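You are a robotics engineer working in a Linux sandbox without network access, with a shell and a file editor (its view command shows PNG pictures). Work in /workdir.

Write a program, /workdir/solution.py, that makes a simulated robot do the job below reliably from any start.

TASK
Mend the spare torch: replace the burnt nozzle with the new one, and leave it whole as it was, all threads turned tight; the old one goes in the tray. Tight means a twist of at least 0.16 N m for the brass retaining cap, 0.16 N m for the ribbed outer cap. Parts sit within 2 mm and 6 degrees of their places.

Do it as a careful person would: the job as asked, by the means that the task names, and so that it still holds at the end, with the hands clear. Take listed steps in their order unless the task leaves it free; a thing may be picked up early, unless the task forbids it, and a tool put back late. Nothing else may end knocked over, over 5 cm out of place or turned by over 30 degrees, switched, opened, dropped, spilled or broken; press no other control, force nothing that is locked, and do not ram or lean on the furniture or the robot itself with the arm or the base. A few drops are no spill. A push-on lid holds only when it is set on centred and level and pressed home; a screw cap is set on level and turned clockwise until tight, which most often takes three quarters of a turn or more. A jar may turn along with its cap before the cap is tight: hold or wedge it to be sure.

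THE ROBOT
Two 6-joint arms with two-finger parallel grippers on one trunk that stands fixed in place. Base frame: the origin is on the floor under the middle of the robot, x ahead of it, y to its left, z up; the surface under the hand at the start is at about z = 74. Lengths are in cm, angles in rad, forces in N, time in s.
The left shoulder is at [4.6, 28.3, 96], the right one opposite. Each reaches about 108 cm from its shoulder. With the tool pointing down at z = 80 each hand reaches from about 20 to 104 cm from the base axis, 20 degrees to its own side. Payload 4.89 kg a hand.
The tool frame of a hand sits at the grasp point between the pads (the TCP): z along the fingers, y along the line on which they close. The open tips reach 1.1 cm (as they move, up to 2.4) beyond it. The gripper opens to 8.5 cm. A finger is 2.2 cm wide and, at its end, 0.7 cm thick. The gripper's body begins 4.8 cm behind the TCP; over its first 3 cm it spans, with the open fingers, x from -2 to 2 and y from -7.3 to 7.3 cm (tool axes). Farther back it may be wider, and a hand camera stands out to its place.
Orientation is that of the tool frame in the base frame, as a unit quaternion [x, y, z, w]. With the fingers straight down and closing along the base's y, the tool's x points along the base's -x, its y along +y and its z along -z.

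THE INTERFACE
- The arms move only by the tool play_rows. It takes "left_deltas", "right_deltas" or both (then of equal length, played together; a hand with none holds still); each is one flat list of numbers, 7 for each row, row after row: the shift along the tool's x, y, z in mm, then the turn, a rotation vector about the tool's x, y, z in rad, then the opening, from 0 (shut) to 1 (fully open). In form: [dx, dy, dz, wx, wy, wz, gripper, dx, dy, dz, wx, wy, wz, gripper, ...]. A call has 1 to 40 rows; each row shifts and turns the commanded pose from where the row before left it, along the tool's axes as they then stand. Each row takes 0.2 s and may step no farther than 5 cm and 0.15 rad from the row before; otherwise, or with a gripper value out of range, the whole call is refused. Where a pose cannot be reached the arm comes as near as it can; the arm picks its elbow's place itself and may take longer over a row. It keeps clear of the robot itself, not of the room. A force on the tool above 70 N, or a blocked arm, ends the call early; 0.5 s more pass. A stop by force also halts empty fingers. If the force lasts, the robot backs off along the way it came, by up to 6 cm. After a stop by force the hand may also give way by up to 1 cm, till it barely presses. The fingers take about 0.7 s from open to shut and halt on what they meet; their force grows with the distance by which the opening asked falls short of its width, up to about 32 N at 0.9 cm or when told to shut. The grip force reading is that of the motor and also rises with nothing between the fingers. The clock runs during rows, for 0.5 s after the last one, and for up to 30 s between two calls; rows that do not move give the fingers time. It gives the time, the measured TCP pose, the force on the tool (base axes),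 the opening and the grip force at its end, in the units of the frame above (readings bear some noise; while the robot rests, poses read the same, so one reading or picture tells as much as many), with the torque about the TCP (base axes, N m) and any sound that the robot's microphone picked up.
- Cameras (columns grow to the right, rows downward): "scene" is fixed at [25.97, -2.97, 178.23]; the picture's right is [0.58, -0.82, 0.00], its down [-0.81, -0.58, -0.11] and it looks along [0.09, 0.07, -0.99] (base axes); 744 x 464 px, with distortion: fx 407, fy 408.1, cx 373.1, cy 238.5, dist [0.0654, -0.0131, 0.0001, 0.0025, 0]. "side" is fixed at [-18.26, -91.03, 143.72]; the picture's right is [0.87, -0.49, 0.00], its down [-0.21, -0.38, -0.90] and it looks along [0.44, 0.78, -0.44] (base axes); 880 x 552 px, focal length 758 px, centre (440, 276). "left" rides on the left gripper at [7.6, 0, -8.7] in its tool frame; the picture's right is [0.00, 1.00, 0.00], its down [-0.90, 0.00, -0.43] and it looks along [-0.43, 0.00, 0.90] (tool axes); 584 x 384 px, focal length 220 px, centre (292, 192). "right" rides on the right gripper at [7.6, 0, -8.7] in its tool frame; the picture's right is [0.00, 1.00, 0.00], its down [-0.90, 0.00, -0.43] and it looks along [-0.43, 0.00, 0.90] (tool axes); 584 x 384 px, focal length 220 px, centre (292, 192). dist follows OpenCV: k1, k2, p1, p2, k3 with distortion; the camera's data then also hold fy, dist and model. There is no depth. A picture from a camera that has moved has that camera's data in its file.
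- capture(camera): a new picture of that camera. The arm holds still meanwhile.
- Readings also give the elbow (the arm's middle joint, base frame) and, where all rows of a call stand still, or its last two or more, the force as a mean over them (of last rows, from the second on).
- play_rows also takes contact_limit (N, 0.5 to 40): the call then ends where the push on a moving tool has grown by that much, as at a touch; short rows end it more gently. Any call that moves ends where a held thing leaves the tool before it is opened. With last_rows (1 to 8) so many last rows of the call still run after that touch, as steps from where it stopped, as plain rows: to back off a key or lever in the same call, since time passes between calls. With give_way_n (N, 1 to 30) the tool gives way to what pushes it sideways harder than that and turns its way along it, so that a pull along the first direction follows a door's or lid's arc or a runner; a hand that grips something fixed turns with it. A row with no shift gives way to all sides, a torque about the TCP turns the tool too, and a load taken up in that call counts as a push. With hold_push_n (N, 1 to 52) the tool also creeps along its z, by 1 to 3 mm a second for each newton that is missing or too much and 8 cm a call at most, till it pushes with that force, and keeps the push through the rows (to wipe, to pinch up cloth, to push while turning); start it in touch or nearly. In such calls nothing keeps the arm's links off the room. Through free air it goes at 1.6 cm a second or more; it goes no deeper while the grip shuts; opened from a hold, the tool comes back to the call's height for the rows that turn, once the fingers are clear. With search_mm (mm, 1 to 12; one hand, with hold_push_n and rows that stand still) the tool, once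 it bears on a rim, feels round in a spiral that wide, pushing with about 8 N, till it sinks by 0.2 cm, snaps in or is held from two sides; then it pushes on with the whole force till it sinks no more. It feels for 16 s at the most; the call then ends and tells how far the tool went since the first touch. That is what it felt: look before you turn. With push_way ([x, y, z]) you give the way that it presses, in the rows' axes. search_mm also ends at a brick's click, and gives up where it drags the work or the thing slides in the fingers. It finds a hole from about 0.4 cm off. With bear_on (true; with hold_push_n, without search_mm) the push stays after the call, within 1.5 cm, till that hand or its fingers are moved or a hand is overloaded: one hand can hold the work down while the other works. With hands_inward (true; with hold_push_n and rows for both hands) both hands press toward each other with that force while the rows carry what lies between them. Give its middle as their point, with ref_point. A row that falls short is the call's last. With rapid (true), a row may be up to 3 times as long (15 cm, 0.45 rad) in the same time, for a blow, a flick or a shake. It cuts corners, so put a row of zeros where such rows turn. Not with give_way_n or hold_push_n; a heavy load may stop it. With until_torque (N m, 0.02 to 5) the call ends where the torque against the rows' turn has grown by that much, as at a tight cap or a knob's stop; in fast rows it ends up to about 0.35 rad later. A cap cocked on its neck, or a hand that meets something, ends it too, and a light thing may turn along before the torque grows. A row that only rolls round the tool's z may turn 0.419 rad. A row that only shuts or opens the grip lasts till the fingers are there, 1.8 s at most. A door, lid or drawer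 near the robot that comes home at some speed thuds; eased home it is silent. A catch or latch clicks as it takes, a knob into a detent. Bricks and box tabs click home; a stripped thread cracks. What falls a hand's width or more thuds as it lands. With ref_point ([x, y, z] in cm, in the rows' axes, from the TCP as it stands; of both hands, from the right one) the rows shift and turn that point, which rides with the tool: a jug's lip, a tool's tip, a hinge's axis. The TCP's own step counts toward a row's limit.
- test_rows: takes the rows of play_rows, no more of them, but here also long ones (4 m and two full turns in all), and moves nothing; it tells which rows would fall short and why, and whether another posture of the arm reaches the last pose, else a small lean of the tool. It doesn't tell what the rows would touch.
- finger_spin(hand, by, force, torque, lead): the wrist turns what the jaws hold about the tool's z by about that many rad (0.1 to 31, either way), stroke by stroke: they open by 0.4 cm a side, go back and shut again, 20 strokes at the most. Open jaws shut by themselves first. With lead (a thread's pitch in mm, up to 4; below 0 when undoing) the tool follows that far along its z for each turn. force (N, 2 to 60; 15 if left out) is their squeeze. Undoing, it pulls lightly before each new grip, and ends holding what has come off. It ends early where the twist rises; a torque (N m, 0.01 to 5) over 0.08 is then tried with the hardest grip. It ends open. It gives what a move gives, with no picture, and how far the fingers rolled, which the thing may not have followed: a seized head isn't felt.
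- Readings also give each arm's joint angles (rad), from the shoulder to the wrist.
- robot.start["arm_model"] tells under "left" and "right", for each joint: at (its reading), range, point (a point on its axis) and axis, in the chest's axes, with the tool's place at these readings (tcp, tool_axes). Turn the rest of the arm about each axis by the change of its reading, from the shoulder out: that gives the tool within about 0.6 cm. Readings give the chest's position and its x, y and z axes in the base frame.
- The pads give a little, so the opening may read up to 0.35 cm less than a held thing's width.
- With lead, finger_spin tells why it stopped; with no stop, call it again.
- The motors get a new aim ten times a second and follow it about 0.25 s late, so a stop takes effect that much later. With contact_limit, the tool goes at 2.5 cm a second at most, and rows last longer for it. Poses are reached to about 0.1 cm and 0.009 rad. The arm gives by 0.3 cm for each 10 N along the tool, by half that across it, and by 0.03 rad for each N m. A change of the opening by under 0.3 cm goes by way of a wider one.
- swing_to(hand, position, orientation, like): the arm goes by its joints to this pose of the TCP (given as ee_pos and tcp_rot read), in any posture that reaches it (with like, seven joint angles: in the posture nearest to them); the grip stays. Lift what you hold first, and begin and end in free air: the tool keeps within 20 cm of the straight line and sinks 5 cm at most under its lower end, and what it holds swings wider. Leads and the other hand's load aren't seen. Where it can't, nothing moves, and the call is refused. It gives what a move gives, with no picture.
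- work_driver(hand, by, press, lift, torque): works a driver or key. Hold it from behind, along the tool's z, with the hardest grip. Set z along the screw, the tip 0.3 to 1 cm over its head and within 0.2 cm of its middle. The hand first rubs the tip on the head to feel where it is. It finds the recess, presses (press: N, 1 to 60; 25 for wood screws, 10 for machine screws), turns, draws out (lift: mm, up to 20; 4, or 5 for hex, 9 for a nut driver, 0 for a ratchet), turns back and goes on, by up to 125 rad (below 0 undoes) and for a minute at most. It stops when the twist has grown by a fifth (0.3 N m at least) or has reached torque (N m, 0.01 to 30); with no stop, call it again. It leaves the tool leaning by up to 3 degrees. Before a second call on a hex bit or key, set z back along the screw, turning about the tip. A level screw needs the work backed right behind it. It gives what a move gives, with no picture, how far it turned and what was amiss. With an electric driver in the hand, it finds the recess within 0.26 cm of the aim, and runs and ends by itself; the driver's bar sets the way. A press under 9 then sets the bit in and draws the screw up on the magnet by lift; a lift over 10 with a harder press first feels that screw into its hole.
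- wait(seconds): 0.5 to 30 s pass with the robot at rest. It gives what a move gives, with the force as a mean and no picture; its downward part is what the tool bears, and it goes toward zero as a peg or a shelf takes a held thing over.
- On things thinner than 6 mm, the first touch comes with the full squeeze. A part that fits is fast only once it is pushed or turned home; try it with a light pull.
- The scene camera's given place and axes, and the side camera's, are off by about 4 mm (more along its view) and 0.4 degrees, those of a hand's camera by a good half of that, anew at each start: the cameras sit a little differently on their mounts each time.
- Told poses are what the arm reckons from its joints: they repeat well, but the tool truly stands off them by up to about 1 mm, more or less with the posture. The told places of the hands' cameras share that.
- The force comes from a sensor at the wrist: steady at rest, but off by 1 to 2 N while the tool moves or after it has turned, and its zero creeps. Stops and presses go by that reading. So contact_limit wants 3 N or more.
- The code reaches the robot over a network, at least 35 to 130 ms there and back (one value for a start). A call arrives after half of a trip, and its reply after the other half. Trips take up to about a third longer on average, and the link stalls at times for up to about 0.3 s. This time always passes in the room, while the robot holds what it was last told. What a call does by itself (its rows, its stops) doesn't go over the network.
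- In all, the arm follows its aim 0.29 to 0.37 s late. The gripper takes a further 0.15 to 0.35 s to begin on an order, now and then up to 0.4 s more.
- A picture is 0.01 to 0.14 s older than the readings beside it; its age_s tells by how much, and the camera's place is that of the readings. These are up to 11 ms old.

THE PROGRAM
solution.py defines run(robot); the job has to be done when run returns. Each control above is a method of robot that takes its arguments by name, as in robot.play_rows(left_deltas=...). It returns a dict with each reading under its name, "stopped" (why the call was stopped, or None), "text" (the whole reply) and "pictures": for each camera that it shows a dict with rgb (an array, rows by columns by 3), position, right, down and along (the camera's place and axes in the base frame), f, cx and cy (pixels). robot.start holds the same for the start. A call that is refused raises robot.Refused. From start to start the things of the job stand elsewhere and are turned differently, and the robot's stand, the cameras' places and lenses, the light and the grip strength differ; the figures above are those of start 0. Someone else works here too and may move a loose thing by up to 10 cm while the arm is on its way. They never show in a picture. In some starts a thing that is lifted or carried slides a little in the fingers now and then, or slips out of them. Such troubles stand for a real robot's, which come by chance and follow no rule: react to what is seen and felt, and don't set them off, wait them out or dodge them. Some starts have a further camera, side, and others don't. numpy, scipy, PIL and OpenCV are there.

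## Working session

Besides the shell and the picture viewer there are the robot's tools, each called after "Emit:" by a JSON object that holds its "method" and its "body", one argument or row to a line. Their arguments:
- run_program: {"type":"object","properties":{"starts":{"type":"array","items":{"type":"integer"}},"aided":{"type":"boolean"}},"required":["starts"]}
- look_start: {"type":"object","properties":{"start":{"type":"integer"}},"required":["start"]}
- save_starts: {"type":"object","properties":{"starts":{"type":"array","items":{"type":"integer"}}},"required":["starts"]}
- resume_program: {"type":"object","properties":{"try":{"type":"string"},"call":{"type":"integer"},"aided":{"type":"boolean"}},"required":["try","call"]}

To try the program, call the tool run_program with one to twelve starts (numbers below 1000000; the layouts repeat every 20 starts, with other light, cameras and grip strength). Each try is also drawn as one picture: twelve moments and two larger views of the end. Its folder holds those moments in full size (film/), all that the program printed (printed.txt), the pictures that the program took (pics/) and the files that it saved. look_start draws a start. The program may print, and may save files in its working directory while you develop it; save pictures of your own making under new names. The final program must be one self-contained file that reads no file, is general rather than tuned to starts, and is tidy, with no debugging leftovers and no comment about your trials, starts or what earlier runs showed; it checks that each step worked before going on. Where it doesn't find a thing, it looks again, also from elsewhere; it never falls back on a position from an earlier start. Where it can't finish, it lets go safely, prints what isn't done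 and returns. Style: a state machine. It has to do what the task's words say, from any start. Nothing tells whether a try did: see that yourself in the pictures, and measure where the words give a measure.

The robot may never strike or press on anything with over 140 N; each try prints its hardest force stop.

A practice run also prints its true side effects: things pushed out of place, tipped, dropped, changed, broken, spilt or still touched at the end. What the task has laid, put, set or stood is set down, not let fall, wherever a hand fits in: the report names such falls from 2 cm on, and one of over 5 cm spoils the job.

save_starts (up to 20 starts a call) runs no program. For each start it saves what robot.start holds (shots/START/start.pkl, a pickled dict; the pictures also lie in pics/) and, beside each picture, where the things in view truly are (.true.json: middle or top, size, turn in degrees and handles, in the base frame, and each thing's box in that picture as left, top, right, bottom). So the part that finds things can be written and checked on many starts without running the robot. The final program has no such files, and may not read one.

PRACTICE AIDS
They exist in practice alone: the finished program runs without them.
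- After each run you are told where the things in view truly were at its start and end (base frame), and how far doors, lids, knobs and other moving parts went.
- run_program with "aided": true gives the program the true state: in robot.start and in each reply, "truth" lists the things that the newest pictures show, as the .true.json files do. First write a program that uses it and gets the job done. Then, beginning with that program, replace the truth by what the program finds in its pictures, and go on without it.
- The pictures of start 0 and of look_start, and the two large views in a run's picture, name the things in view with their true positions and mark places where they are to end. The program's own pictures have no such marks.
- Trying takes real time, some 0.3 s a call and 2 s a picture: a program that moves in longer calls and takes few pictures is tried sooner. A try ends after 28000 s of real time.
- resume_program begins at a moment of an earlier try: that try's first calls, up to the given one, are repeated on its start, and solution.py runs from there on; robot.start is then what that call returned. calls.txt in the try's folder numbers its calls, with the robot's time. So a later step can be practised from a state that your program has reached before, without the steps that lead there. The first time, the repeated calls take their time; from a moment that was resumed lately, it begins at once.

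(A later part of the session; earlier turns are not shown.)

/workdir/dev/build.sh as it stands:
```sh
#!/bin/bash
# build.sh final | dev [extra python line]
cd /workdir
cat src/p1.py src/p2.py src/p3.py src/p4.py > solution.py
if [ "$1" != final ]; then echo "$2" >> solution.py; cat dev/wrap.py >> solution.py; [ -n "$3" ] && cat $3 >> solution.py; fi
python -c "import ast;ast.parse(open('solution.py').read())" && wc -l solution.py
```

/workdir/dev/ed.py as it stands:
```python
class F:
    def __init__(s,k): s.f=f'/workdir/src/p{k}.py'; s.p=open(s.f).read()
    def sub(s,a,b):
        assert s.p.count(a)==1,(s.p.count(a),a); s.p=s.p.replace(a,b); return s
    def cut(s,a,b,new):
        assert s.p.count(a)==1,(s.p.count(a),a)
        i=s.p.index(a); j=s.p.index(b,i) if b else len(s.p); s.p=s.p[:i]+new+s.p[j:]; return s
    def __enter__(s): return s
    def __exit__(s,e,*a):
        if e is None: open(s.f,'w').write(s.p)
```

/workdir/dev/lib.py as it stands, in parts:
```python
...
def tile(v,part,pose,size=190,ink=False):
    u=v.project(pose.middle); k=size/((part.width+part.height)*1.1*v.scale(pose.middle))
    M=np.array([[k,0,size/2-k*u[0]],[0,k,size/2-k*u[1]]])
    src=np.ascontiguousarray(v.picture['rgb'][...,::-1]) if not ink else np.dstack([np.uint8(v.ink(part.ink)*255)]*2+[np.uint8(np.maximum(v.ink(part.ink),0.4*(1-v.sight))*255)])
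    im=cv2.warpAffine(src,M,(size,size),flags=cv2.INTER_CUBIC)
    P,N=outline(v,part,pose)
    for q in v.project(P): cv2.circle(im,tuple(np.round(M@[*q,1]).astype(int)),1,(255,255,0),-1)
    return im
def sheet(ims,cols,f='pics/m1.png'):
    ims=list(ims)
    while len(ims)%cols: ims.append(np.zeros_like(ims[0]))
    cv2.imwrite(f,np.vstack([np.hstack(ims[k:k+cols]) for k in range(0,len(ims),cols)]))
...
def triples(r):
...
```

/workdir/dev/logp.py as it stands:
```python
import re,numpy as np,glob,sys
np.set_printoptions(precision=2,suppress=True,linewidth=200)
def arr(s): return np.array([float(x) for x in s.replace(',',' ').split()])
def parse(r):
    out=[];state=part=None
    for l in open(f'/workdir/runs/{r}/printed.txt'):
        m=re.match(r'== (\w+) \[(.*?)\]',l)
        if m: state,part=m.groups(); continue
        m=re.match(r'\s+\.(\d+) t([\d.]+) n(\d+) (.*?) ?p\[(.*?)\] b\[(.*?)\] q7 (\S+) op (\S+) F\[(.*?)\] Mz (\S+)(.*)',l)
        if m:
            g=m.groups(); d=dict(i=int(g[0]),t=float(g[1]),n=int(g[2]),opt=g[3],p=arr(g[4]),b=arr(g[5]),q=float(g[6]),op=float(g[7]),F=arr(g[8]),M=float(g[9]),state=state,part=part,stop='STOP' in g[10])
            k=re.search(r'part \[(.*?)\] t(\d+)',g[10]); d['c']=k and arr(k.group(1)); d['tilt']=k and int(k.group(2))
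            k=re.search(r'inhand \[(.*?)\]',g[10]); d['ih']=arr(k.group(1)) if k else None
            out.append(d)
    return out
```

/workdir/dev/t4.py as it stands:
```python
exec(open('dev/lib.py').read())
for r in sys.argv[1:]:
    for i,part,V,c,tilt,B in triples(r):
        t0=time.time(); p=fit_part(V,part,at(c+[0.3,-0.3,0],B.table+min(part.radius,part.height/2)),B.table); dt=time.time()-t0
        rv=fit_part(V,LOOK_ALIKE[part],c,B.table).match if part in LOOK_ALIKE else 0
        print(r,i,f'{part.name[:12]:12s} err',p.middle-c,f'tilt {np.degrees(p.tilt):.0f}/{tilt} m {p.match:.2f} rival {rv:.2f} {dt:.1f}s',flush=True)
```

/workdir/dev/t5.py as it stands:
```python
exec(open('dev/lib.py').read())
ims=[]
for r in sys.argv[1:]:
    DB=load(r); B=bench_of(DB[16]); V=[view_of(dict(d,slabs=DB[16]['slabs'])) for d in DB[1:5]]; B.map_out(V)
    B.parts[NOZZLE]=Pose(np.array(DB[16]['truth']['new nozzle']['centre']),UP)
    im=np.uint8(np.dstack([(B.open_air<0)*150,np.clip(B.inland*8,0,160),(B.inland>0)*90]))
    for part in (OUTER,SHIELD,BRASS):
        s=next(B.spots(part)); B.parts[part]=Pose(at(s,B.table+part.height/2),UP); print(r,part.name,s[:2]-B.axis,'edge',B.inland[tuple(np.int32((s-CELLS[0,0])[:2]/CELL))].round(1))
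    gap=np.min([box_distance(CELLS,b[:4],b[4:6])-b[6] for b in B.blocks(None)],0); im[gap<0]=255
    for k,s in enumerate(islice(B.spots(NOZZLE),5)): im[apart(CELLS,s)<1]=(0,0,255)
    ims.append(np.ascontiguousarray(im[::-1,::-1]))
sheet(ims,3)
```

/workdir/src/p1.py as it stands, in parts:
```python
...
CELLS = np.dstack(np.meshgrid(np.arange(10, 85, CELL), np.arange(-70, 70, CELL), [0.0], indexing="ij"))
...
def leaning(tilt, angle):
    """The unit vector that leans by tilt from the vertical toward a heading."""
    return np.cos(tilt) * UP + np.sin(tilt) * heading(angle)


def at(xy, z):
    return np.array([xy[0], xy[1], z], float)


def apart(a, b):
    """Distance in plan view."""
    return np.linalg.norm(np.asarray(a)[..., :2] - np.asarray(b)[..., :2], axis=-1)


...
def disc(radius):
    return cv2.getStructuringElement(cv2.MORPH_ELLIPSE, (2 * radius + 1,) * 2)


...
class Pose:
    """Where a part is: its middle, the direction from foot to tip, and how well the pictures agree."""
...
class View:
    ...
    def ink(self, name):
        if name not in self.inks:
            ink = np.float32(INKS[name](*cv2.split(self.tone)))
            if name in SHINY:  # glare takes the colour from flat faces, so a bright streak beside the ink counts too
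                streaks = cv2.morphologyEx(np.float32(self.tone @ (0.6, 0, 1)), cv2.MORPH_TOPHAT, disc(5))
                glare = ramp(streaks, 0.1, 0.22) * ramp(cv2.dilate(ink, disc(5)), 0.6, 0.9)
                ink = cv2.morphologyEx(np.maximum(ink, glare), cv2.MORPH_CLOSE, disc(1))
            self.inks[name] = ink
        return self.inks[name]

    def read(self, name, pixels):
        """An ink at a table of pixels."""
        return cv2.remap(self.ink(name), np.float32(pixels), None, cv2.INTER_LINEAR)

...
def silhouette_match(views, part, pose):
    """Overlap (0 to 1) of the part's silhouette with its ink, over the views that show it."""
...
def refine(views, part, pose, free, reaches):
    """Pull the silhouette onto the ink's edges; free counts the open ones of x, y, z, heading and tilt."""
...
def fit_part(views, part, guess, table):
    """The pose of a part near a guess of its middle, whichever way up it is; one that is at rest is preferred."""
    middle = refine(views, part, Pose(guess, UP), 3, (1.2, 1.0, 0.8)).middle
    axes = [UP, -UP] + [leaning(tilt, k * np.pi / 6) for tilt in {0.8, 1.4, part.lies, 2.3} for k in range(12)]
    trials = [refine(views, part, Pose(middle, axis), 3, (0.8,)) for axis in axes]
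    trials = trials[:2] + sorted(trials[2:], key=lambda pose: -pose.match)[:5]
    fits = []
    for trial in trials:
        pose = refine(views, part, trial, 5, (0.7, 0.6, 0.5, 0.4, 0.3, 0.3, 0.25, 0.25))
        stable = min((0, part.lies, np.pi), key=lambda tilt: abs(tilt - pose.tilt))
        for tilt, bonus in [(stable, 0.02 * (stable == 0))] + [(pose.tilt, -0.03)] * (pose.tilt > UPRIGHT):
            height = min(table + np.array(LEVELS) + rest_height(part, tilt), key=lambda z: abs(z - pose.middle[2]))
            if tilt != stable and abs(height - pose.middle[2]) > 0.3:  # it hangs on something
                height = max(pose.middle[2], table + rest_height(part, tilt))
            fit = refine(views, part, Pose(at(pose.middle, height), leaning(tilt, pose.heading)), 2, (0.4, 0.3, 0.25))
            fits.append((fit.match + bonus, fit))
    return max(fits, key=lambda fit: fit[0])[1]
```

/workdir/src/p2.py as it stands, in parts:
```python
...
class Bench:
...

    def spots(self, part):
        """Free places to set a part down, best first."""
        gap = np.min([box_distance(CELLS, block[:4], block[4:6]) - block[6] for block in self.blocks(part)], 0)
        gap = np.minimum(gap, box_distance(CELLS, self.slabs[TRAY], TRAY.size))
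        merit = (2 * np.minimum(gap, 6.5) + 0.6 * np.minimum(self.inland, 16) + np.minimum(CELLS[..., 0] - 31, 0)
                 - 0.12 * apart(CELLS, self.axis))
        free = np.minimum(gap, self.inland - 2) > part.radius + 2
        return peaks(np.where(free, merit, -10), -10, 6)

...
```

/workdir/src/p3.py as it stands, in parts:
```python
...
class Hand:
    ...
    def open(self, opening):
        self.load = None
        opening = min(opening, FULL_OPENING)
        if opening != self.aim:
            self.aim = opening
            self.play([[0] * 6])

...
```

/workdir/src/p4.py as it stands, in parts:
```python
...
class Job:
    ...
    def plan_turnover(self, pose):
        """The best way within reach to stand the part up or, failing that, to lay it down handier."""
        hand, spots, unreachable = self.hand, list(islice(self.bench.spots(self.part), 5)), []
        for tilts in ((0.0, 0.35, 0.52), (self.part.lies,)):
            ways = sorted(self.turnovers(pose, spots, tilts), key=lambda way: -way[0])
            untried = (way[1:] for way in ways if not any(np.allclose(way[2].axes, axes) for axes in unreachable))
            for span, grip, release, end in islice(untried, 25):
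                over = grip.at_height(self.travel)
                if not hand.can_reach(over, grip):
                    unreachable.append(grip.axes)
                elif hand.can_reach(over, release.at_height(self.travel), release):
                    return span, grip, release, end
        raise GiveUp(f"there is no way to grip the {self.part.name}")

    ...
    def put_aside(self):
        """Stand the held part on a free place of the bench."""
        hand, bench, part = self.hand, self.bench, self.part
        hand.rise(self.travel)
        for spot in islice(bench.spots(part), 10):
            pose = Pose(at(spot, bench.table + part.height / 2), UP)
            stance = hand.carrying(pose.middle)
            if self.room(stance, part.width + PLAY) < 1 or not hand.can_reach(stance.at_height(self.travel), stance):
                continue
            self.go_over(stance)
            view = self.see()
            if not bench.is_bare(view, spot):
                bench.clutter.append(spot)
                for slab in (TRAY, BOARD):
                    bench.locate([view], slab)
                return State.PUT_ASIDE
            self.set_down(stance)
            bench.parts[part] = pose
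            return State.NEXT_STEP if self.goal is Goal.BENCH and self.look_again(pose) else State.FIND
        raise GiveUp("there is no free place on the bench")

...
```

```bash
cd /workdir && grep -m1 "fit_part" runs/016_start4/printed.txt; python - <<'E'
exec(open('dev/lib.py').read())
ims=[]
for r in ('016_start4','015_start4'):
    i,part,V,c,tilt,B=next(triples(r))
    p=fit_part(V,part,at(c+[0.3,-0.3,0],B.table+1.2),B.table)
    tr=Pose(c,leaning(np.radians(71),p.heading)); print('true match',silhouette_match(V,part,tr))
    q=tr
    for k in range(4):
        q=refine(V,part,q,5,(0.3,0.25,0.25)); print(q.middle-c,np.degrees(q.tilt).round(),round(q.match,3),end=' | ')
    q=p; print()
    for k in range(4):
        q=refine(V,part,q,5,(0.3,0.25,0.25)); print(q.middle-c,np.degrees(q.tilt).round(),round(q.match,3),end=' | ')
    print()
    ims+=[tile(v,part,tr) for v in V]+[tile(v,part,tr,ink=True) for v in V]
sheet(ims,6)
E
```

```text
    fit_part new nozzle: [41.33 10.87 75.91] tilt 69 head -174 match 0.86 | true [41.3 11.  76.1] t71
true match 0.8453822135925293
[ 0.02 -0.01 -0.16] 69.0 0.865 | [ 0.02 -0.   -0.16] 69.0 0.865 | [ 0.02 -0.   -0.16] 69.0 0.865 | [ 0.02 -0.   -0.16] 69.0 0.865 | 
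[ 0.07 -0.01 -0.24] 86.0 0.852 | [ 0.06 -0.   -0.22] 84.0 0.851 | [ 0.   -0.01 -0.18] 74.0 0.867 | [ 0.02 -0.   -0.16] 69.0 0.865 | 
true match 0.8461676239967346
[ 0.01  0.   -0.12] 69.0 0.862 | [ 0.01  0.   -0.12] 69.0 0.861 | [ 0.01  0.   -0.12] 69.0 0.861 | [ 0.01  0.   -0.12] 69.0 0.861 | 
[ 0.07  0.01 -0.19] 86.0 0.85 | [ 0.07  0.01 -0.17] 86.0 0.849 | [ 0.07  0.01 -0.17] 86.0 0.848 | [ 0.07  0.01 -0.17] 86.0 0.848 | 
```

View /workdir/pics/m1.png

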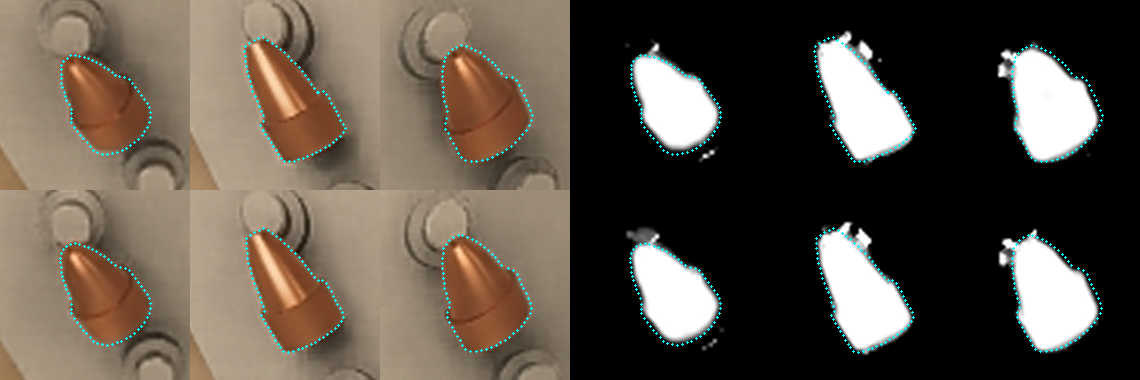

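```bash
cd /workdir && python - <<'E'
exec(open('dev/ed.py').read())
with F(1) as f:
    f.sub('''                streaks = cv2.morphologyEx(np.float32(self.tone @ (0.6, 0, 1)), cv2.MORPH_TOPHAT, disc(5))
''','''                light = np.float32(self.tone @ (0.6, 0, 1))
                streaks = cv2.morphologyEx(np.maximum(light, 0.05), cv2.MORPH_TOPHAT, disc(5))
''')
    f.sub('for tilt in {0.8, 1.4, part.lies, 2.3}','for tilt in {0.7, 1.2, part.lies, 2.3}')
    f.sub('key=lambda pose: -pose.match)[:5]','key=lambda pose: -pose.match)[:7]')
with F(2) as f:
    f.sub('''    def spots(self, part):
        """Free places to set a part down, best first."""''','''    def spots(self, part, shoulder):
        """Free places to set a part down, best first: roomy, far from the edge and handy for the arm."""''')
    f.sub('''- 0.12 * apart(CELLS, self.axis))''','''- 0.12 * apart(CELLS, self.axis) - 0.3 * np.maximum(np.abs(apart(CELLS, shoulder) - 54) - 16, 0))''')
with F(4) as f:
    f.sub('self.bench.spots(self.part)','self.bench.spots(self.part, self.hand.pivot)').sub('bench.spots(part)','bench.spots(part, hand.pivot)')
E
sed -i 's/B.spots(part)/B.spots(part,(6,42))/; s/B.spots(NOZZLE)/B.spots(NOZZLE,(6,42))/' dev/t5.py; python dev/t5.py 016_start0 016_start4 016_start5 016_start6 016_start10 016_start11 | awk '{printf "%s | ", $0} NR%3==0{print ""}' | sed 's/ \+/ /g; s/016_start//g; s/ribbed outer cap\|torch shield\|brass retaining cap//g'; python dev/t4.py 016_start4 015_start4 015_start9 016_start14 | grep -v "m 0.9\|burnt" | cut -c1-90 | head -12; dev/build.sh dev "CHAOS_P=0.7; CHAOS_SEED=0" dev/chaos.py
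```

```text
0  [ 5.62 -11.45] edge 15.9 | 0  [-4.38 11.35] edge 16.0 | 0  [ 6.02 37.35] edge 16.0 | 
4  [ 4.38 31.73] edge 16.1 | 4  [13.18 34.13] edge 16.1 | 4  [-4.42 11.33] edge 15.6 | 
5  [ 2.3 34.8] edge 16.0 | 5  [11.1 38. ] edge 16.2 | 5  [ -4.5 -11.2] edge 14.4 | 
6  [ 0. -13.01] edge 18.0 | 6  [ 4.8 28.99] edge 16.6 | 6  [12.8 31.39] edge 16.1 | 
10  [ -5.29 -12.53] edge 15.6 | 10  [-0.09 30.27] edge 15.5 | 10  [ 6.31 35.47] edge 16.2 | 
11  [ 2.94 -12.81] edge 18.8 | 11  [ -5.46 -12.01] edge 15.2 | 11  [ 2.94 29.99] edge 16.6 | 
016_start4 16 new nozzle   err [ 0.05 -0.01 -0.42] tilt 69/71 m 0.89 rival 0.75 0.4s
015_start4 16 new nozzle   err [ 0.1   0.   -0.32] tilt 87/71 m 0.87 rival 0.74 0.4s
015_start4 46 brass retain err [-0.02  0.    0.05] tilt 0/0 m 0.79 rival 0.00 0.4s
015_start9 38 brass retain err [-0.02  0.    0.05] tilt 0/0 m 0.81 rival 0.00 0.4s
016_start14 16 new nozzle   err [-0.06 -0.07  0.  ] tilt 0/0 m 0.81 rival 0.61 0.4s
016_start14 33 new nozzle   err [-0.08 -0.02  0.  ] tilt 0/0 m 0.80 rival 0.60 0.4s
016_start14 38 brass retain err [-0.02 -0.06  0.05] tilt 0/0 m 0.86 rival 0.00 0.4s
016_start14 48 ribbed outer err [ 0.02 -0.07  0.02] tilt 0/0 m 0.78 rival 0.00 0.3s
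1441 solution.py
```

Emit:
{"method": "run_program", "body": {
  "starts": [12,13,15,17,18,19,2,4,5,7],
  "aided": true
}}

```text
start 12: the program ran to its end; ended at 853 s after 516 calls; force stops 0; side effects: none; picture: runs/017_start12/film.png
truly, at the start (base frame, cm): new nozzle middle [52.2, 18.3, 75.6], turned -54.0 degrees; torch shield middle [43.0, 10.0, 86.9], turned -90.0 degrees; ribbed outer cap middle [43.0, 10.0, 83.9], turned -90.0 degrees; tip tray top [41.7, -14.1, 74.4], turned -63.0 degrees; tray middle [41.7, -14.1, 75.4], turned -63.0 degrees; black rest button middle [57.4, -38.8, 76.3], turned -90.0 degrees; blue heel post middle [62.8, -38.8, 76.7], turned -90.0 degrees; nozzle peg board middle [46.1, 33.3, 75.0], turned -112.0 degrees; brass locating pin middle [57.4, -44.2, 77.0], turned -90.0 degrees; black rest button middle [62.8, -44.2, 76.3], turned -90.0 degrees; red guide post middle [73.6, -38.8, 78.3], turned -90.0 degrees; torch leaflet middle [71.5, 6.5, 87.3], turned -84.0 degrees; blue heel post middle [68.2, -44.2, 76.7], turned -90.0 degrees
truly, at the end (base frame, cm): new nozzle middle [43.0, 9.9, 85.8], turned -67.0 degrees; torch shield middle [43.1, 10.0, 86.9], turned -97.0 degrees; ribbed outer cap middle [43.0, 10.0, 83.9], turned -115.0 degrees; burnt nozzle middle [41.9, -14.3, 76.0], turned -121.0 degrees; tip tray top [41.7, -14.2, 74.4], turned -64.0 degrees; tray middle [41.7, -14.2, 75.4], turned -64.0 degrees; black rest button middle [57.4, -38.8, 76.3], turned -90.0 degrees; brass locating pin middle [57.4, -44.2, 77.0], turned -90.0 degrees; blue heel post middle [62.8, -38.8, 76.7], turned -90.0 degrees; black rest button middle [62.8, -44.2, 76.3], turned -90.0 degrees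; black rest button middle [57.4, -49.6, 76.3], turned -90.0 degrees; post rack middle [65.5, -44.2, 74.9], turned -90.0 degrees; brass locating pin middle [62.8, -49.6, 77.0], turned -90.0 degrees; blue heel post middle [68.2, -44.2, 76.7], turned -90.0 degrees; red guide post middle [73.6, -38.8, 78.3], turned -90.0 degrees; spare torch head middle [43.0, 10.0, 79.6], turned -90.0 degrees

start 13: the program ran to its end; ended at 855 s after 527 calls; force stops 0; side effects: none; picture: runs/017_start13/film.png
truly, at the start (base frame, cm): new nozzle middle [27.5, 20.0, 75.6], turned 91.0 degrees; torch shield middle [38.0, 0.0, 86.9], turned -90.0 degrees; ribbed outer cap middle [38.0, 0.0, 83.9], turned -90.0 degrees; tip tray top [38.4, -20.7, 74.4], turned -97.0 degrees; torch leaflet middle [64.3, -8.8, 87.3], turned -78.0 degrees; nozzle peg board middle [38.7, 22.4, 75.0], turned -114.0 degrees; spare torch head middle [38.0, 0.0, 79.6], turned -90.0 degrees; red guide post middle [68.6, -48.8, 78.3], turned -90.0 degrees; blue heel post middle [57.8, -48.8, 76.7], turned -90.0 degrees
truly, at the end (base frame, cm): new nozzle middle [38.0, -0.1, 85.8], turned -83.0 degrees; torch shield middle [38.0, -0.1, 86.9], turned 158.0 degrees; ribbed outer cap middle [38.0, 0.0, 83.9], turned 178.0 degrees; burnt nozzle middle [38.5, -20.8, 76.0], turned -103.0 degrees; tip tray top [38.4, -20.7, 74.4], turned -97.0 degrees; tray middle [38.4, -20.7, 75.4], turned -97.0 degrees; black rest button middle [52.4, -48.8, 76.3], turned -90.0 degrees; brass locating pin middle [52.4, -54.2, 77.0], turned -90.0 degrees; blue heel post middle [57.8, -48.8, 76.7], turned -90.0 degrees; black rest button middle [57.8, -54.2, 76.3], turned -90.0 degrees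; spare torch head middle [38.0, 0.0, 79.6], turned -90.0 degrees; black rest button middle [52.4, -59.6, 76.3], turned -90.0 degrees; torch leaflet middle [64.3, -8.8, 87.3], turned -78.0 degrees; post rack middle [60.5, -54.2, 74.9], turned -90.0 degrees; brass locating pin middle [57.8, -59.6, 77.0], turned -90.0 degrees; blue heel post middle [63.2, -54.2, 76.7], turned -90.0 degrees

start 15: the program ran to its end; ended at 768 s after 485 calls; force stops 0; side effects: none; picture: runs/017_start15/film.png
truly, at the start (base frame, cm): new nozzle middle [52.8, 12.1, 75.6], turned -54.0 degrees; torch shield middle [43.0, 5.0, 86.9], turned -90.0 degrees; ribbed outer cap middle [43.0, 5.0, 83.9], turned -90.0 degrees; tip tray top [37.0, -16.0, 74.4], turned -55.0 degrees; torch leaflet middle [67.0, 11.6, 87.3], turned -87.0 degrees; nozzle peg board middle [41.5, 21.5, 75.0], turned -107.0 degrees; spare torch head middle [43.0, 5.0, 79.6], turned -90.0 degrees; black rest button middle [57.4, -43.8, 76.3], turned -90.0 degrees; blue heel post middle [62.8, -43.8, 76.7], turned -90.0 degrees; red guide post middle [73.6, -43.8, 78.3], turned -90.0 degrees
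truly, at the end (base frame, cm): new nozzle middle [43.0, 5.1, 85.8], turned -134.0 degrees; torch shield middle [40.2, -2.6, 75.2], turned 116.0 degrees; brass retaining cap middle [43.0, 5.0, 84.1], turned -101.0 degrees; ribbed outer cap middle [43.8, 33.5, 77.2], turned 173.0 degrees; burnt nozzle middle [37.1, -16.0, 76.0], turned -104.0 degrees; tip tray top [37.0, -16.1, 74.4], turned -54.0 degrees; tray middle [37.0, -16.1, 75.4], turned -54.0 degrees; spare torch head middle [43.0, 5.0, 79.6], turned -90.0 degrees; black rest button middle [57.4, -43.8, 76.3], turned -90.0 degrees; torch leaflet middle [67.0, 11.6, 87.3], turned -87.0 degrees; blue heel post middle [62.8, -43.8, 76.7], turned -90.0 degrees; nozzle peg board middle [41.6, 21.5, 75.0], turned -108.0 degrees; brass locating pin middle [57.4, -49.2, 77.0], turned -90.0 degrees

start 17: the program ran to its end; ended at 753 s after 488 calls; force stops 0; side effects: none; picture: runs/017_start17/film.png
truly, at the start (base frame, cm): new nozzle middle [46.6, 29.6, 75.6], turned -41.0 degrees; torch shield middle [43.0, 0.0, 86.9], turned -90.0 degrees; ribbed outer cap middle [43.0, 0.0, 83.9], turned -90.0 degrees; tip tray top [37.5, -26.8, 74.4], turned -120.0 degrees; torch leaflet middle [62.4, 5.9, 87.3], turned -88.0 degrees; tray middle [37.5, -26.8, 75.4], turned -120.0 degrees; nozzle peg board middle [36.7, 14.6, 75.0], turned -80.0 degrees; spare torch head middle [43.0, 0.0, 79.6], turned -90.0 degrees
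truly, at the end (base frame, cm): new nozzle middle [43.1, 0.0, 85.8], turned -54.0 degrees; torch shield middle [43.0, 0.1, 86.9], turned -133.0 degrees; ribbed outer cap middle [39.4, -29.3, 76.9], turned -26.0 degrees; burnt nozzle middle [36.9, -26.6, 76.0], turned 144.0 degrees; tip tray top [37.5, -26.9, 74.4], turned -120.0 degrees; tray middle [37.5, -26.9, 75.4], turned -120.0 degrees; black rest button middle [57.4, -48.8, 76.3], turned -90.0 degrees; brass locating pin middle [57.4, -54.2, 77.0], turned -90.0 degrees; blue heel post middle [62.8, -48.8, 76.7], turned -90.0 degrees; black rest button middle [57.4, -59.6, 76.3], turned -90.0 degrees; black rest button middle [62.8, -54.2, 76.3], turned -90.0 degrees; brass locating pin middle [62.8, -59.6, 77.0], turned -90.0 degrees; post rack middle [65.5, -54.2, 74.9], turned -90.0 degrees; blue heel post middle [68.2, -54.2, 76.7], turned -90.0 degrees; blue heel post middle [68.2, -59.6, 76.7], turned -90.0 degrees; red guide post middle [73.6, -48.8, 78.3], turned -90.0 degrees

start 18: the program ran to its end; ended at 563 s after 356 calls; force stops 0; side effects: none; picture: runs/017_start18/film.png
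truly, at the start (base frame, cm): new nozzle middle [40.7, 20.5, 75.6], turned 60.0 degrees; torch shield middle [43.0, 5.0, 86.9], turned -90.0 degrees; ribbed outer cap middle [43.0, 5.0, 83.9], turned -90.0 degrees; tip tray top [45.0, -9.4, 74.4], turned -95.0 degrees; torch leaflet middle [64.5, 3.3, 87.3], turned -91.0 degrees; tray middle [45.0, -9.4, 75.4], turned -95.0 degrees; spare torch head middle [43.0, 5.0, 79.6], turned -90.0 degrees; nozzle peg board middle [40.9, 28.7, 75.0], turned -94.0 degrees
truly, at the end (base frame, cm): torch electrode middle [43.0, 5.0, 84.9], turned -91.0 degrees; swirl ring middle [43.0, 5.0, 84.1], turned -89.0 degrees; new nozzle middle [58.5, 25.0, 75.0], turned 81.0 degrees; torch shield middle [47.2, 39.1, 75.1], turned -34.0 degrees; brass retaining cap middle [34.1, 16.4, 76.2], turned 107.0 degrees; ribbed outer cap middle [38.5, -21.3, 77.2], turned -70.0 degrees; burnt nozzle middle [44.9, -9.5, 76.0], turned -173.0 degrees; tip tray top [44.8, -9.4, 74.4], turned -94.0 degrees; spare torch head middle [43.0, 5.0, 79.6], turned -90.0 degrees; torch leaflet middle [62.4, -10.6, 87.3], turned -86.0 degrees; nozzle peg board middle [40.9, 28.7, 75.0], turned -94.0 degrees; tray middle [44.8, -9.4, 75.4], turned -94.0 degrees

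start 19: the program ran to its end; ended at 845 s after 532 calls; force stops 0; side effects: none; picture: runs/017_start19/film.png
truly, at the start (base frame, cm): new nozzle middle [42.2, 19.0, 75.6], turned 70.0 degrees; torch shield middle [38.0, -10.0, 86.9], turned -90.0 degrees; ribbed outer cap middle [38.0, -10.0, 83.9], turned -90.0 degrees; tip tray top [34.6, -28.7, 74.4], turned -61.0 degrees; torch leaflet middle [58.1, -18.4, 87.3], turned -91.0 degrees; nozzle peg board middle [34.6, 4.8, 75.0], turned -105.0 degrees; red guide post middle [68.6, -58.8, 78.3], turned -90.0 degrees; blue heel post middle [57.8, -58.8, 76.7], turned -90.0 degrees; tray middle [34.6, -28.7, 75.4], turned -61.0 degrees; black rest button middle [52.4, -58.8, 76.3], turned -90.0 degrees
truly, at the end (base frame, cm): new nozzle middle [38.0, -10.0, 85.8], turned 26.0 degrees; torch shield middle [38.0, -10.0, 86.9], turned 148.0 degrees; ribbed outer cap middle [38.0, -10.0, 83.9], turned -85.0 degrees; burnt nozzle middle [34.3, -29.1, 76.0], turned -103.0 degrees; tip tray top [34.3, -29.1, 74.4], turned -60.0 degrees; tray middle [34.3, -29.1, 75.4], turned -60.0 degrees; black rest button middle [52.4, -58.8, 76.3], turned -90.0 degrees; torch leaflet middle [58.1, -18.4, 87.3], turned -91.0 degrees; spare torch head middle [38.0, -10.0, 79.6], turned -90.0 degrees; brass locating pin middle [52.4, -64.2, 77.0], turned -90.0 degrees; blue heel post middle [57.8, -58.8, 76.7], turned -90.0 degrees; black rest button middle [57.8, -64.2, 76.3], turned -90.0 degrees; black rest button middle [52.4, -69.6, 76.3], turned -90.0 degrees; post rack middle [60.5, -64.2, 74.9], turned -90.0 degrees; brass locating pin middle [57.8, -69.6, 77.0], turned -90.0 degrees

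start 2: the program ran to its end; ended at 844 s after 533 calls; force stops 0; side effects: tip cap was dropped, not set down; tip cup was dropped, not set down; picture: runs/017_start2/film.png
truly, at the start (base frame, cm): new nozzle middle [44.7, 8.3, 75.6], turned -55.0 degrees; torch shield middle [38.0, -5.0, 86.9], turned -90.0 degrees; ribbed outer cap middle [38.0, -5.0, 83.9], turned -90.0 degrees; tip tray top [40.5, -25.3, 74.4], turned -82.0 degrees; torch leaflet middle [65.4, 1.4, 87.3], turned -77.0 degrees; tray middle [40.5, -25.3, 75.4], turned -82.0 degrees; black rest button middle [52.4, -53.8, 76.3], turned -90.0 degrees; blue heel post middle [57.8, -53.8, 76.7], turned -90.0 degrees; brass locating pin middle [52.4, -59.2, 77.0], turned -90.0 degrees; red guide post middle [68.6, -53.8, 78.3], turned -90.0 degrees; black rest button middle [57.8, -59.2, 76.3], turned -90.0 degrees; nozzle peg board middle [37.0, 12.9, 75.0], turned -91.0 degrees; blue heel post middle [63.2, -59.2, 76.7], turned -90.0 degrees; post rack middle [60.5, -59.2, 74.9], turned -90.0 degrees; black rest button middle [52.4, -64.6, 76.3], turned -90.0 degrees; brass locating pin middle [57.8, -64.6, 77.0], turned -90.0 degrees
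truly, at the end (base frame, cm): new nozzle middle [38.1, -5.0, 85.8], turned -67.0 degrees; torch shield middle [38.0, -5.0, 86.9], turned -32.0 degrees; brass retaining cap middle [38.0, -5.0, 84.1], turned -26.0 degrees; ribbed outer cap middle [19.2, -8.0, 76.5], turned -27.0 degrees; burnt nozzle middle [40.8, -26.1, 76.0], turned 37.0 degrees; tip tray top [40.6, -26.3, 74.4], turned -83.0 degrees; spare torch head middle [38.0, -5.0, 79.6], turned -90.0 degrees; tray middle [40.6, -26.3, 75.4], turned -83.0 degrees; nozzle peg board middle [37.0, 12.9, 75.0], turned -91.0 degrees

start 4: the program ran to its end; ended at 330 s after 236 calls; force stops 0; side effects: tip shield on the floor; picture: runs/017_start4/film.png
truly, at the start (base frame, cm): new nozzle middle [41.3, 11.0, 76.1], turned 148.0 degrees; torch shield middle [48.0, -10.0, 86.9], turned -90.0 degrees; ribbed outer cap middle [48.0, -10.0, 83.9], turned -90.0 degrees; tip tray top [42.1, -28.6, 74.4], turned -65.0 degrees; nozzle peg board middle [42.3, 11.3, 75.0], turned -86.0 degrees; torch leaflet middle [71.8, -11.4, 87.3], turned -74.0 degrees; tray middle [42.1, -28.6, 75.4], turned -65.0 degrees; black rest button middle [62.4, -58.8, 76.3], turned -90.0 degrees; spare torch head middle [48.0, -10.0, 79.6], turned -90.0 degrees; blue heel post middle [67.8, -58.8, 76.7], turned -90.0 degrees
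truly, at the end (base frame, cm): new nozzle middle [52.7, 31.8, 75.0], turned -26.0 degrees; torch shield middle [18.3, -17.2, 1.1], turned 67.0 degrees; brass retaining cap middle [48.0, -10.0, 84.1], turned -90.0 degrees; ribbed outer cap middle [59.2, 24.0, 77.2], turned 130.0 degrees; burnt nozzle middle [48.0, -10.0, 85.8], turned -90.0 degrees; tip tray top [42.2, -28.6, 74.4], turned -65.0 degrees; nozzle peg board middle [42.3, 11.3, 75.0], turned -86.0 degrees; spare torch head middle [48.0, -10.0, 79.6], turned -90.0 degrees

start 5: the program ran to its end; ended at 1201 s after 768 calls; force stops 0; side effects: tip cup on the floor; tip tray was pushed out of place; tip cap was dropped, not set down; tip cup was dropped, not set down; picture: runs/017_start5/film.png
truly, at the start (base frame, cm): new nozzle middle [33.5, 12.6, 75.6], turned -145.0 degrees; torch shield middle [43.0, 0.0, 86.9], turned -90.0 degrees; ribbed outer cap middle [43.0, 0.0, 83.9], turned -90.0 degrees; tip tray top [36.2, -21.0, 74.4], turned -108.0 degrees; red guide post middle [73.6, -48.8, 78.3], turned -90.0 degrees; blue heel post middle [62.8, -48.8, 76.7], turned -90.0 degrees; torch leaflet middle [62.8, 1.1, 87.3], turned -93.0 degrees; black rest button middle [57.4, -48.8, 76.3], turned -90.0 degrees; blue heel post middle [68.2, -54.2, 76.7], turned -90.0 degrees; black rest button middle [62.8, -54.2, 76.3], turned -90.0 degrees; brass locating pin middle [57.4, -54.2, 77.0], turned -90.0 degrees; post rack middle [65.5, -54.2, 74.9], turned -90.0 degrees; red guide post middle [73.6, -59.6, 78.3], turned -90.0 degrees; nozzle peg board middle [42.0, 21.1, 75.0], turned -92.0 degrees; blue heel post middle [68.2, -59.6, 76.7], turned -90.0 degrees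; brass locating pin middle [62.8, -59.6, 77.0], turned -90.0 degrees
truly, at the end (base frame, cm): new nozzle middle [43.0, 0.1, 85.8], turned 108.0 degrees; torch shield middle [42.6, 1.1, 86.9], turned -162.0 degrees; brass retaining cap middle [43.0, 0.0, 84.1], turned -102.0 degrees; ribbed outer cap middle [-11.3, -116.7, 2.6], turned 49.0 degrees; burnt nozzle middle [31.5, -18.6, 76.0], turned -123.0 degrees; tip tray top [30.8, -18.1, 74.4], turned -121.0 degrees; nozzle peg board middle [39.7, 21.2, 75.0], turned -97.0 degrees; spare torch head middle [43.0, 0.0, 79.6], turned -90.0 degrees

start 7: the program ran to its end; ended at 253 s after 171 calls; force stops 0; side effects: none; picture: runs/017_start7/film.png
truly, at the start (base frame, cm): new nozzle middle [36.1, 31.5, 75.6], turned -147.0 degrees; torch shield middle [38.0, 0.0, 86.9], turned -90.0 degrees; ribbed outer cap middle [38.0, 0.0, 83.9], turned -90.0 degrees; tip tray top [43.1, -21.1, 74.4], turned -78.0 degrees; torch leaflet middle [66.5, -8.8, 87.3], turned -84.0 degrees; tray middle [43.1, -21.1, 75.4], turned -78.0 degrees; spare torch head middle [38.0, 0.0, 79.6], turned -90.0 degrees; black rest button middle [52.4, -48.8, 76.3], turned -90.0 degrees; blue heel post middle [57.8, -48.8, 76.7], turned -90.0 degrees
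truly, at the end (base frame, cm): swirl ring middle [38.0, 0.0, 84.1], turned -90.0 degrees; new nozzle middle [36.1, 31.5, 75.6], turned -147.0 degrees; torch shield middle [39.3, -9.8, 75.1], turned -98.0 degrees; brass retaining cap middle [20.0, 14.4, 76.0], turned -25.0 degrees; ribbed outer cap middle [48.4, 25.5, 77.2], turned -12.0 degrees; burnt nozzle middle [38.0, 0.0, 85.8], turned -90.0 degrees; tip tray top [43.1, -21.1, 74.4], turned -78.0 degrees; spare torch head middle [38.0, 0.0, 79.6], turned -90.0 degrees; nozzle peg board middle [37.5, 17.6, 75.0], turned -88.0 degrees; tray middle [43.1, -21.1, 75.4], turned -78.0 degrees
```

```bash
cd /workdir; cat > dev/b.sh <<'E'
#!/bin/bash
# drop episodes
for r in "$@"; do echo "--- $r"; awk '/^CHAOS/{printf "\n%s :", $0; on=1; next} /^== /{if(on) printf " %s", substr($2,1,7); if($2=="take_off"||$2=="tighten")on=0} /^Stopped|^A move|^Could|CRASH|Error/{printf "\n  %s", $0} /is not in the fingers/{if(on!=1){printf "\n  SLIP %s %s:",$2,$3}; on=2} END{print ""}' runs/$r/printed.txt | sed 's/ \+/ /g; s/CHAOS //; s/\[ /[/g; s/ \]/]/g; s/ recover//; s/ribbed outer cap/outer/; s/brass retaining cap/brass/; s/torch shield/shield/; s/ nozzle//; s/\.\([0-9]\)[0-9]/.\1/g; /^$/d' | cut -c1-210; done
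E
chmod +x dev/b.sh; dev/b.sh $(cd runs; ls -d 017*)
```

```text
--- 017_start12
outer from [1.0 -13.3] -> [9.6 3.7 2.6] tilt 90 call 81 : find stand_u find take_of
burnt from [-0.0 0.1] -> [0.0 0.1 11.8] tilt 0 call 195 : probe_t take_of
shield from [-0.2 0.1] -> [0.0 0.1 12.9] tilt 0 call 361 : probe_t settle find pick_up
outer from [-3.2 13.3] -> [2. 14.6 2.6] tilt 90 call 403 : find stand_u find pick_up put_on tighten
--- 017_start13
outer from [3.1 -10.0] -> [19.3 -37.5 2.6] tilt 90 call 81 : find stand_u find stand_u find take_of
new from [3.0 -11.9] -> [0.2 -7.7 1.] tilt 110 call 255 : find stand_u find stand_u find pick_up put_on settle find pick_up put_on tighten
shield from [-3.4 -11.4] -> [-4.3 -10.8 1.1] tilt 0 call 424 : find pick_up put_on settle find pick_up put_on tighten
--- 017_start15
outer from [1.5 -12.5] -> [13.0 -32.5 2.6] tilt 90 call 81 : find stand_u find take_of
 SLIP shield: probe_t take_of
new from [0.0 -1.3] -> [-0.7 -11.3 1.] tilt 110 call 254 : probe_t find stand_u find pick_up put_on settle find pick_up
brass from [-0.6 11.4] -> [-15.4 12.1 2.] tilt 103 call 352 : find stand_u find pick_up put_on tighten
shield from [3.8 -3.7] -> [-2.8 -7.7 1.2] tilt 129 call 467 : find stand_u
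 Stopped: there is no way to grip the shield.
--- 017_start17
shield from [2.0 2.2] -> [8.0 4.4 1.1] tilt 0 call 102 : find take_of
burnt from [-3.7 8.7] -> [-6.3 13.4 1.5] tilt 110 call 170 : find stand_u find stand_u find pick_up put_in_ find find pick_up
new from [-0.6 14.9] -> [-6.3 10.3 1.5] tilt 110 call 282 : find stand_u find pick_up put_on settle find pick_up put_on tighten
outer from [0.4 -14.8] -> [-3.7 -29.3 2.9] tilt 90 call 470 : find stand_u
 Stopped: there is no way to grip the outer.
--- 017_start18
shield from [-0.1 0.4] -> [-0.6 1.0 12.9] tilt 34 call 103 : probe_t take_of
brass from [-0.5 -0.1] -> [-0.1 0.0 10.6] tilt 0 call 177 : probe_t take_of
burnt from [-2.6 -4.5] -> [-4.4 -4.1 4.1] tilt 0 call 245 : find pick_up stand_u find pick_up put_in_ find find pick_up
new from [0.9 7.5] -> [15.4 20.6 1.] tilt 110 call 332 : find stand_u
 Stopped: there is no way to grip the new.
--- 017_start19
outer from [-0.0 0.6] -> [0.0 0.1 10.3] tilt 0 call 81 : probe_t take_of
shield from [2.3 -7.7] -> [2.8 -8.3 1.1] tilt 0 call 150 : find take_of
new from [-0.3 0.0] -> [0.0 0.1 11.8] tilt 0 call 250 : probe_t settle find pick_up
 SLIP brass retaining: find pick_up
brass from [3.5 -9.8] -> [7.3 -12.7 2.2] tilt 0 call 319 : find pick_up put_on tighten
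outer from [-2.4 13.3] -> [14.6 25.7 2.6] tilt 90 call 434 : find stand_u find pick_up put_on tighten
--- 017_start2
outer from [3.1 -1.1] -> [13. -19.0 2.5] tilt 90 call 81 : find stand_u find take_of
shield from [0.2 -0.3] -> [0.6 -0.2 13.1] tilt 22 call 138 : probe_t take_of
brass from [-2.4 -6.3] -> [14.2 9.4 1.9] tilt 102 call 205 : find stand_u find take_of
burnt from [1.0 -3.9] -> [10.8 -14.5 1.6] tilt 0 call 263 : find pick_up put_in_ find find pick_up put_on settle find pick_up
brass from [-0.3 0.2] -> [-0.0 -0.0 10.6] tilt 0 call 357 : probe_t tighten
shield from [-3.0 7.4] -> [-2.0 8.6 1.1] tilt 0 call 421 : find pick_up
 SLIP shield: find pick_up put_on settle find pick_up
outer from [-0.5 -6.8] -> [-18.9 -3.1 2.5] tilt 90 call 509 : find stand_u
 Stopped: there is no way to grip the outer.
--- 017_start4
outer from [-1.0 7.3] -> [17.8 26.2 2.6] tilt 90 call 107 : find stand_u find take_of
shield from [-2.4 -12.0] -> [-29.7 -7.1 -72.9] tilt 0 call 165 : find probe_t find find find
 Stopped: the shield is not to be seen.
--- 017_start5
outer from [3.2 -3.4] -> [6.4 -8.3 2.5] tilt 91 call 81 : find stand_u find stand_u find stand_u find stand_u find take_of
shield from [-2.3 -8.8] -> [-2.5 -11.2 1.1] tilt 0 call 191 : find take_of
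burnt from [3.3 1.9] -> [6.5 7.2 1.] tilt 110 call 259 : find stand_u find stand_u find pick_up put_in_ find find pick_up
new from [-0.5 -1.2] -> [-7.4 -11.6 1.] tilt 110 call 371 : probe_t find stand_u find stand_u find pick_up put_on settle find pick_up
brass from [-1.5 10.3] -> [-0.9 22.1 2.5] tilt 103 call 494 : find pick_up find stand_u find stand_u find pick_up put_on tighten
shield from [0.1 0.4] -> [0.2 0.9 13.] tilt 29 call 644 : probe_t settle find pick_up
outer from [-5.0 15.2] -> [-24.8 -82.9 -71.4] tilt 90 call 687 : find probe_t
 A move failed: the arm falls short probe_t
 Stopped: the torch is not to be seen.
--- 017_start7
shield from [2.2 -13.0] -> [1.3 -9.7 1.1] tilt 0 call 102 : find take_of
brass from [-3.1 8.7] -> [-17.9 14.4 2.] tilt 90 call 149 : find stand_u
 Stopped: there is no way to grip the brass.
```

```bash
cd /workdir && cat > dev/rel.py <<'E'
exec(open('dev/logp.py').read())
for r in sorted(x[5:] for a in sys.argv[1:] for x in glob.glob(f'runs/{a}*')):
    L=parse(r); s=''
    for a,d,e in zip(L,L[1:],L[2:]):
        if a['ih'] is not None and d['ih'] is None and d['op']>a['op']+0.5 and e['c'] is not None and a['p'][2]<90:
            fall=a['c'][2]-e['c'][2]
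            if fall>0.65 or (d['state']=='stand_up' and (abs(e['tilt']-a['tilt'])>36 or np.linalg.norm(a['c']-e['c'])>2.2)): s+=f" [{d['i']} {d['state']} {d['part'][:5]} fall {fall:.1f} tilt {a['tilt']}->{e['tilt']} d {np.linalg.norm(a['c']-e['c']):.1f}]"
    if s: print(r,s)
E
python dev/rel.py 016 017; for r in 017_start5 017_start18 017_start2; do echo -- $r; grep -A1 "moved \(tray\|torch leaflet\|nozzle peg\|spare\)" runs/$r/printed.txt | sed 's/ \+/ /g' | cut -c1-110 | grep -v "^--" | awk 'NR%2{printf "%s", $0; next}{print " @", $1,$2}' | cut -c1-110 | head -9; done; grep -h "heard\|sound" runs/017_start{2,5,12,15}/printed.txt | grep -o "^ *\.[0-9]*\|\[('.*" | paste - - | sed 's/ \+/ /g' | cut -c1-100 | head -5
```

```text
016_start1  [360 put_on brass fall 0.7 tilt 1->0 d 0.7]
017_start12  [113 stand_up ribbe fall 0.9 tilt 30->0 d 2.8]
017_start15  [113 stand_up ribbe fall 0.7 tilt 20->0 d 2.2]
017_start18  [137 put_aside torch fall 0.7 tilt 29->0 d 0.8]
017_start2  [113 stand_up ribbe fall 0.8 tilt 30->0 d 3.2]
017_start4  [140 stand_up ribbe fall 0.7 tilt 20->0 d 1.7]
-- 017_start5
 !! moved nozzle peg board [42.0, 21.1, 75.0] -> [41.6, 21.4, 75.0] tilt 0 @ .492 t784.2
 !! moved nozzle peg board [41.6, 21.5, 75.0] -> [41.7, 21.8, 75.0] tilt 0 @ .535 t840.3
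 !! moved torch leaflet [63.2, 1.1, 87.3] -> [47.2, -8.9, 90.2] tilt 40 @ !! moved
 .711 t1124.8 n16 p[49.21 -3.92 93.79] b[-0. -0.01] q7 0.01 op 8.47 F[ 1.1 3.3 -0.5] Mz 0.04 part [ -11.3 -116
 !! moved tray [36.2, -21.0, 75.4] -> [32.9, -19.0, 75.4] tilt 0 @ .713 t1126.3
 !! moved torch leaflet [41.7, -6.0, 91.2] -> [41.1, -5.8, 91.8] tilt 54 @ !! moved
 .715 t1128.7 n2 p[42.96 0.09 94.8 ] b[0.03 0.01] q7 -0.02 op 8.57 F[15. -5.1 22.1] Mz 0.34 part [ -11.3 -116.
 !! moved tray [31.4, -18.4, 75.4] -> [30.8, -18.1, 75.4] tilt 0 @ .716 t1130.2
-- 017_start18
 !! moved torch leaflet [64.5, 3.3, 87.3] -> [62.4, -10.6, 87.3] tilt 0 @ .354 t559.8
-- 017_start2
 !! moved torch leaflet [65.4, 1.4, 87.3] -> [65.8, 0.5, 87.3] tilt 0 @ .110 t175.9
 !! moved tray [40.5, -25.3, 75.4] -> [40.6, -26.0, 75.4] tilt 0 @ .203 t334.4
 !! moved torch leaflet [65.8, 0.5, 87.3] -> [66.2, 0.7, 87.3] tilt 0 @ .219 t356.2
 !! moved tray [40.6, -26.0, 75.4] -> [40.6, -26.3, 75.4] tilt 0 @ .507 t816.4
 .203	[('heard', 'thud')]
 .261	[('heard', 'thud')]
 .419	[('heard', 'thud')]
 .507	[('heard', 'thud')]
 .79	[('heard', 'thud')]
```

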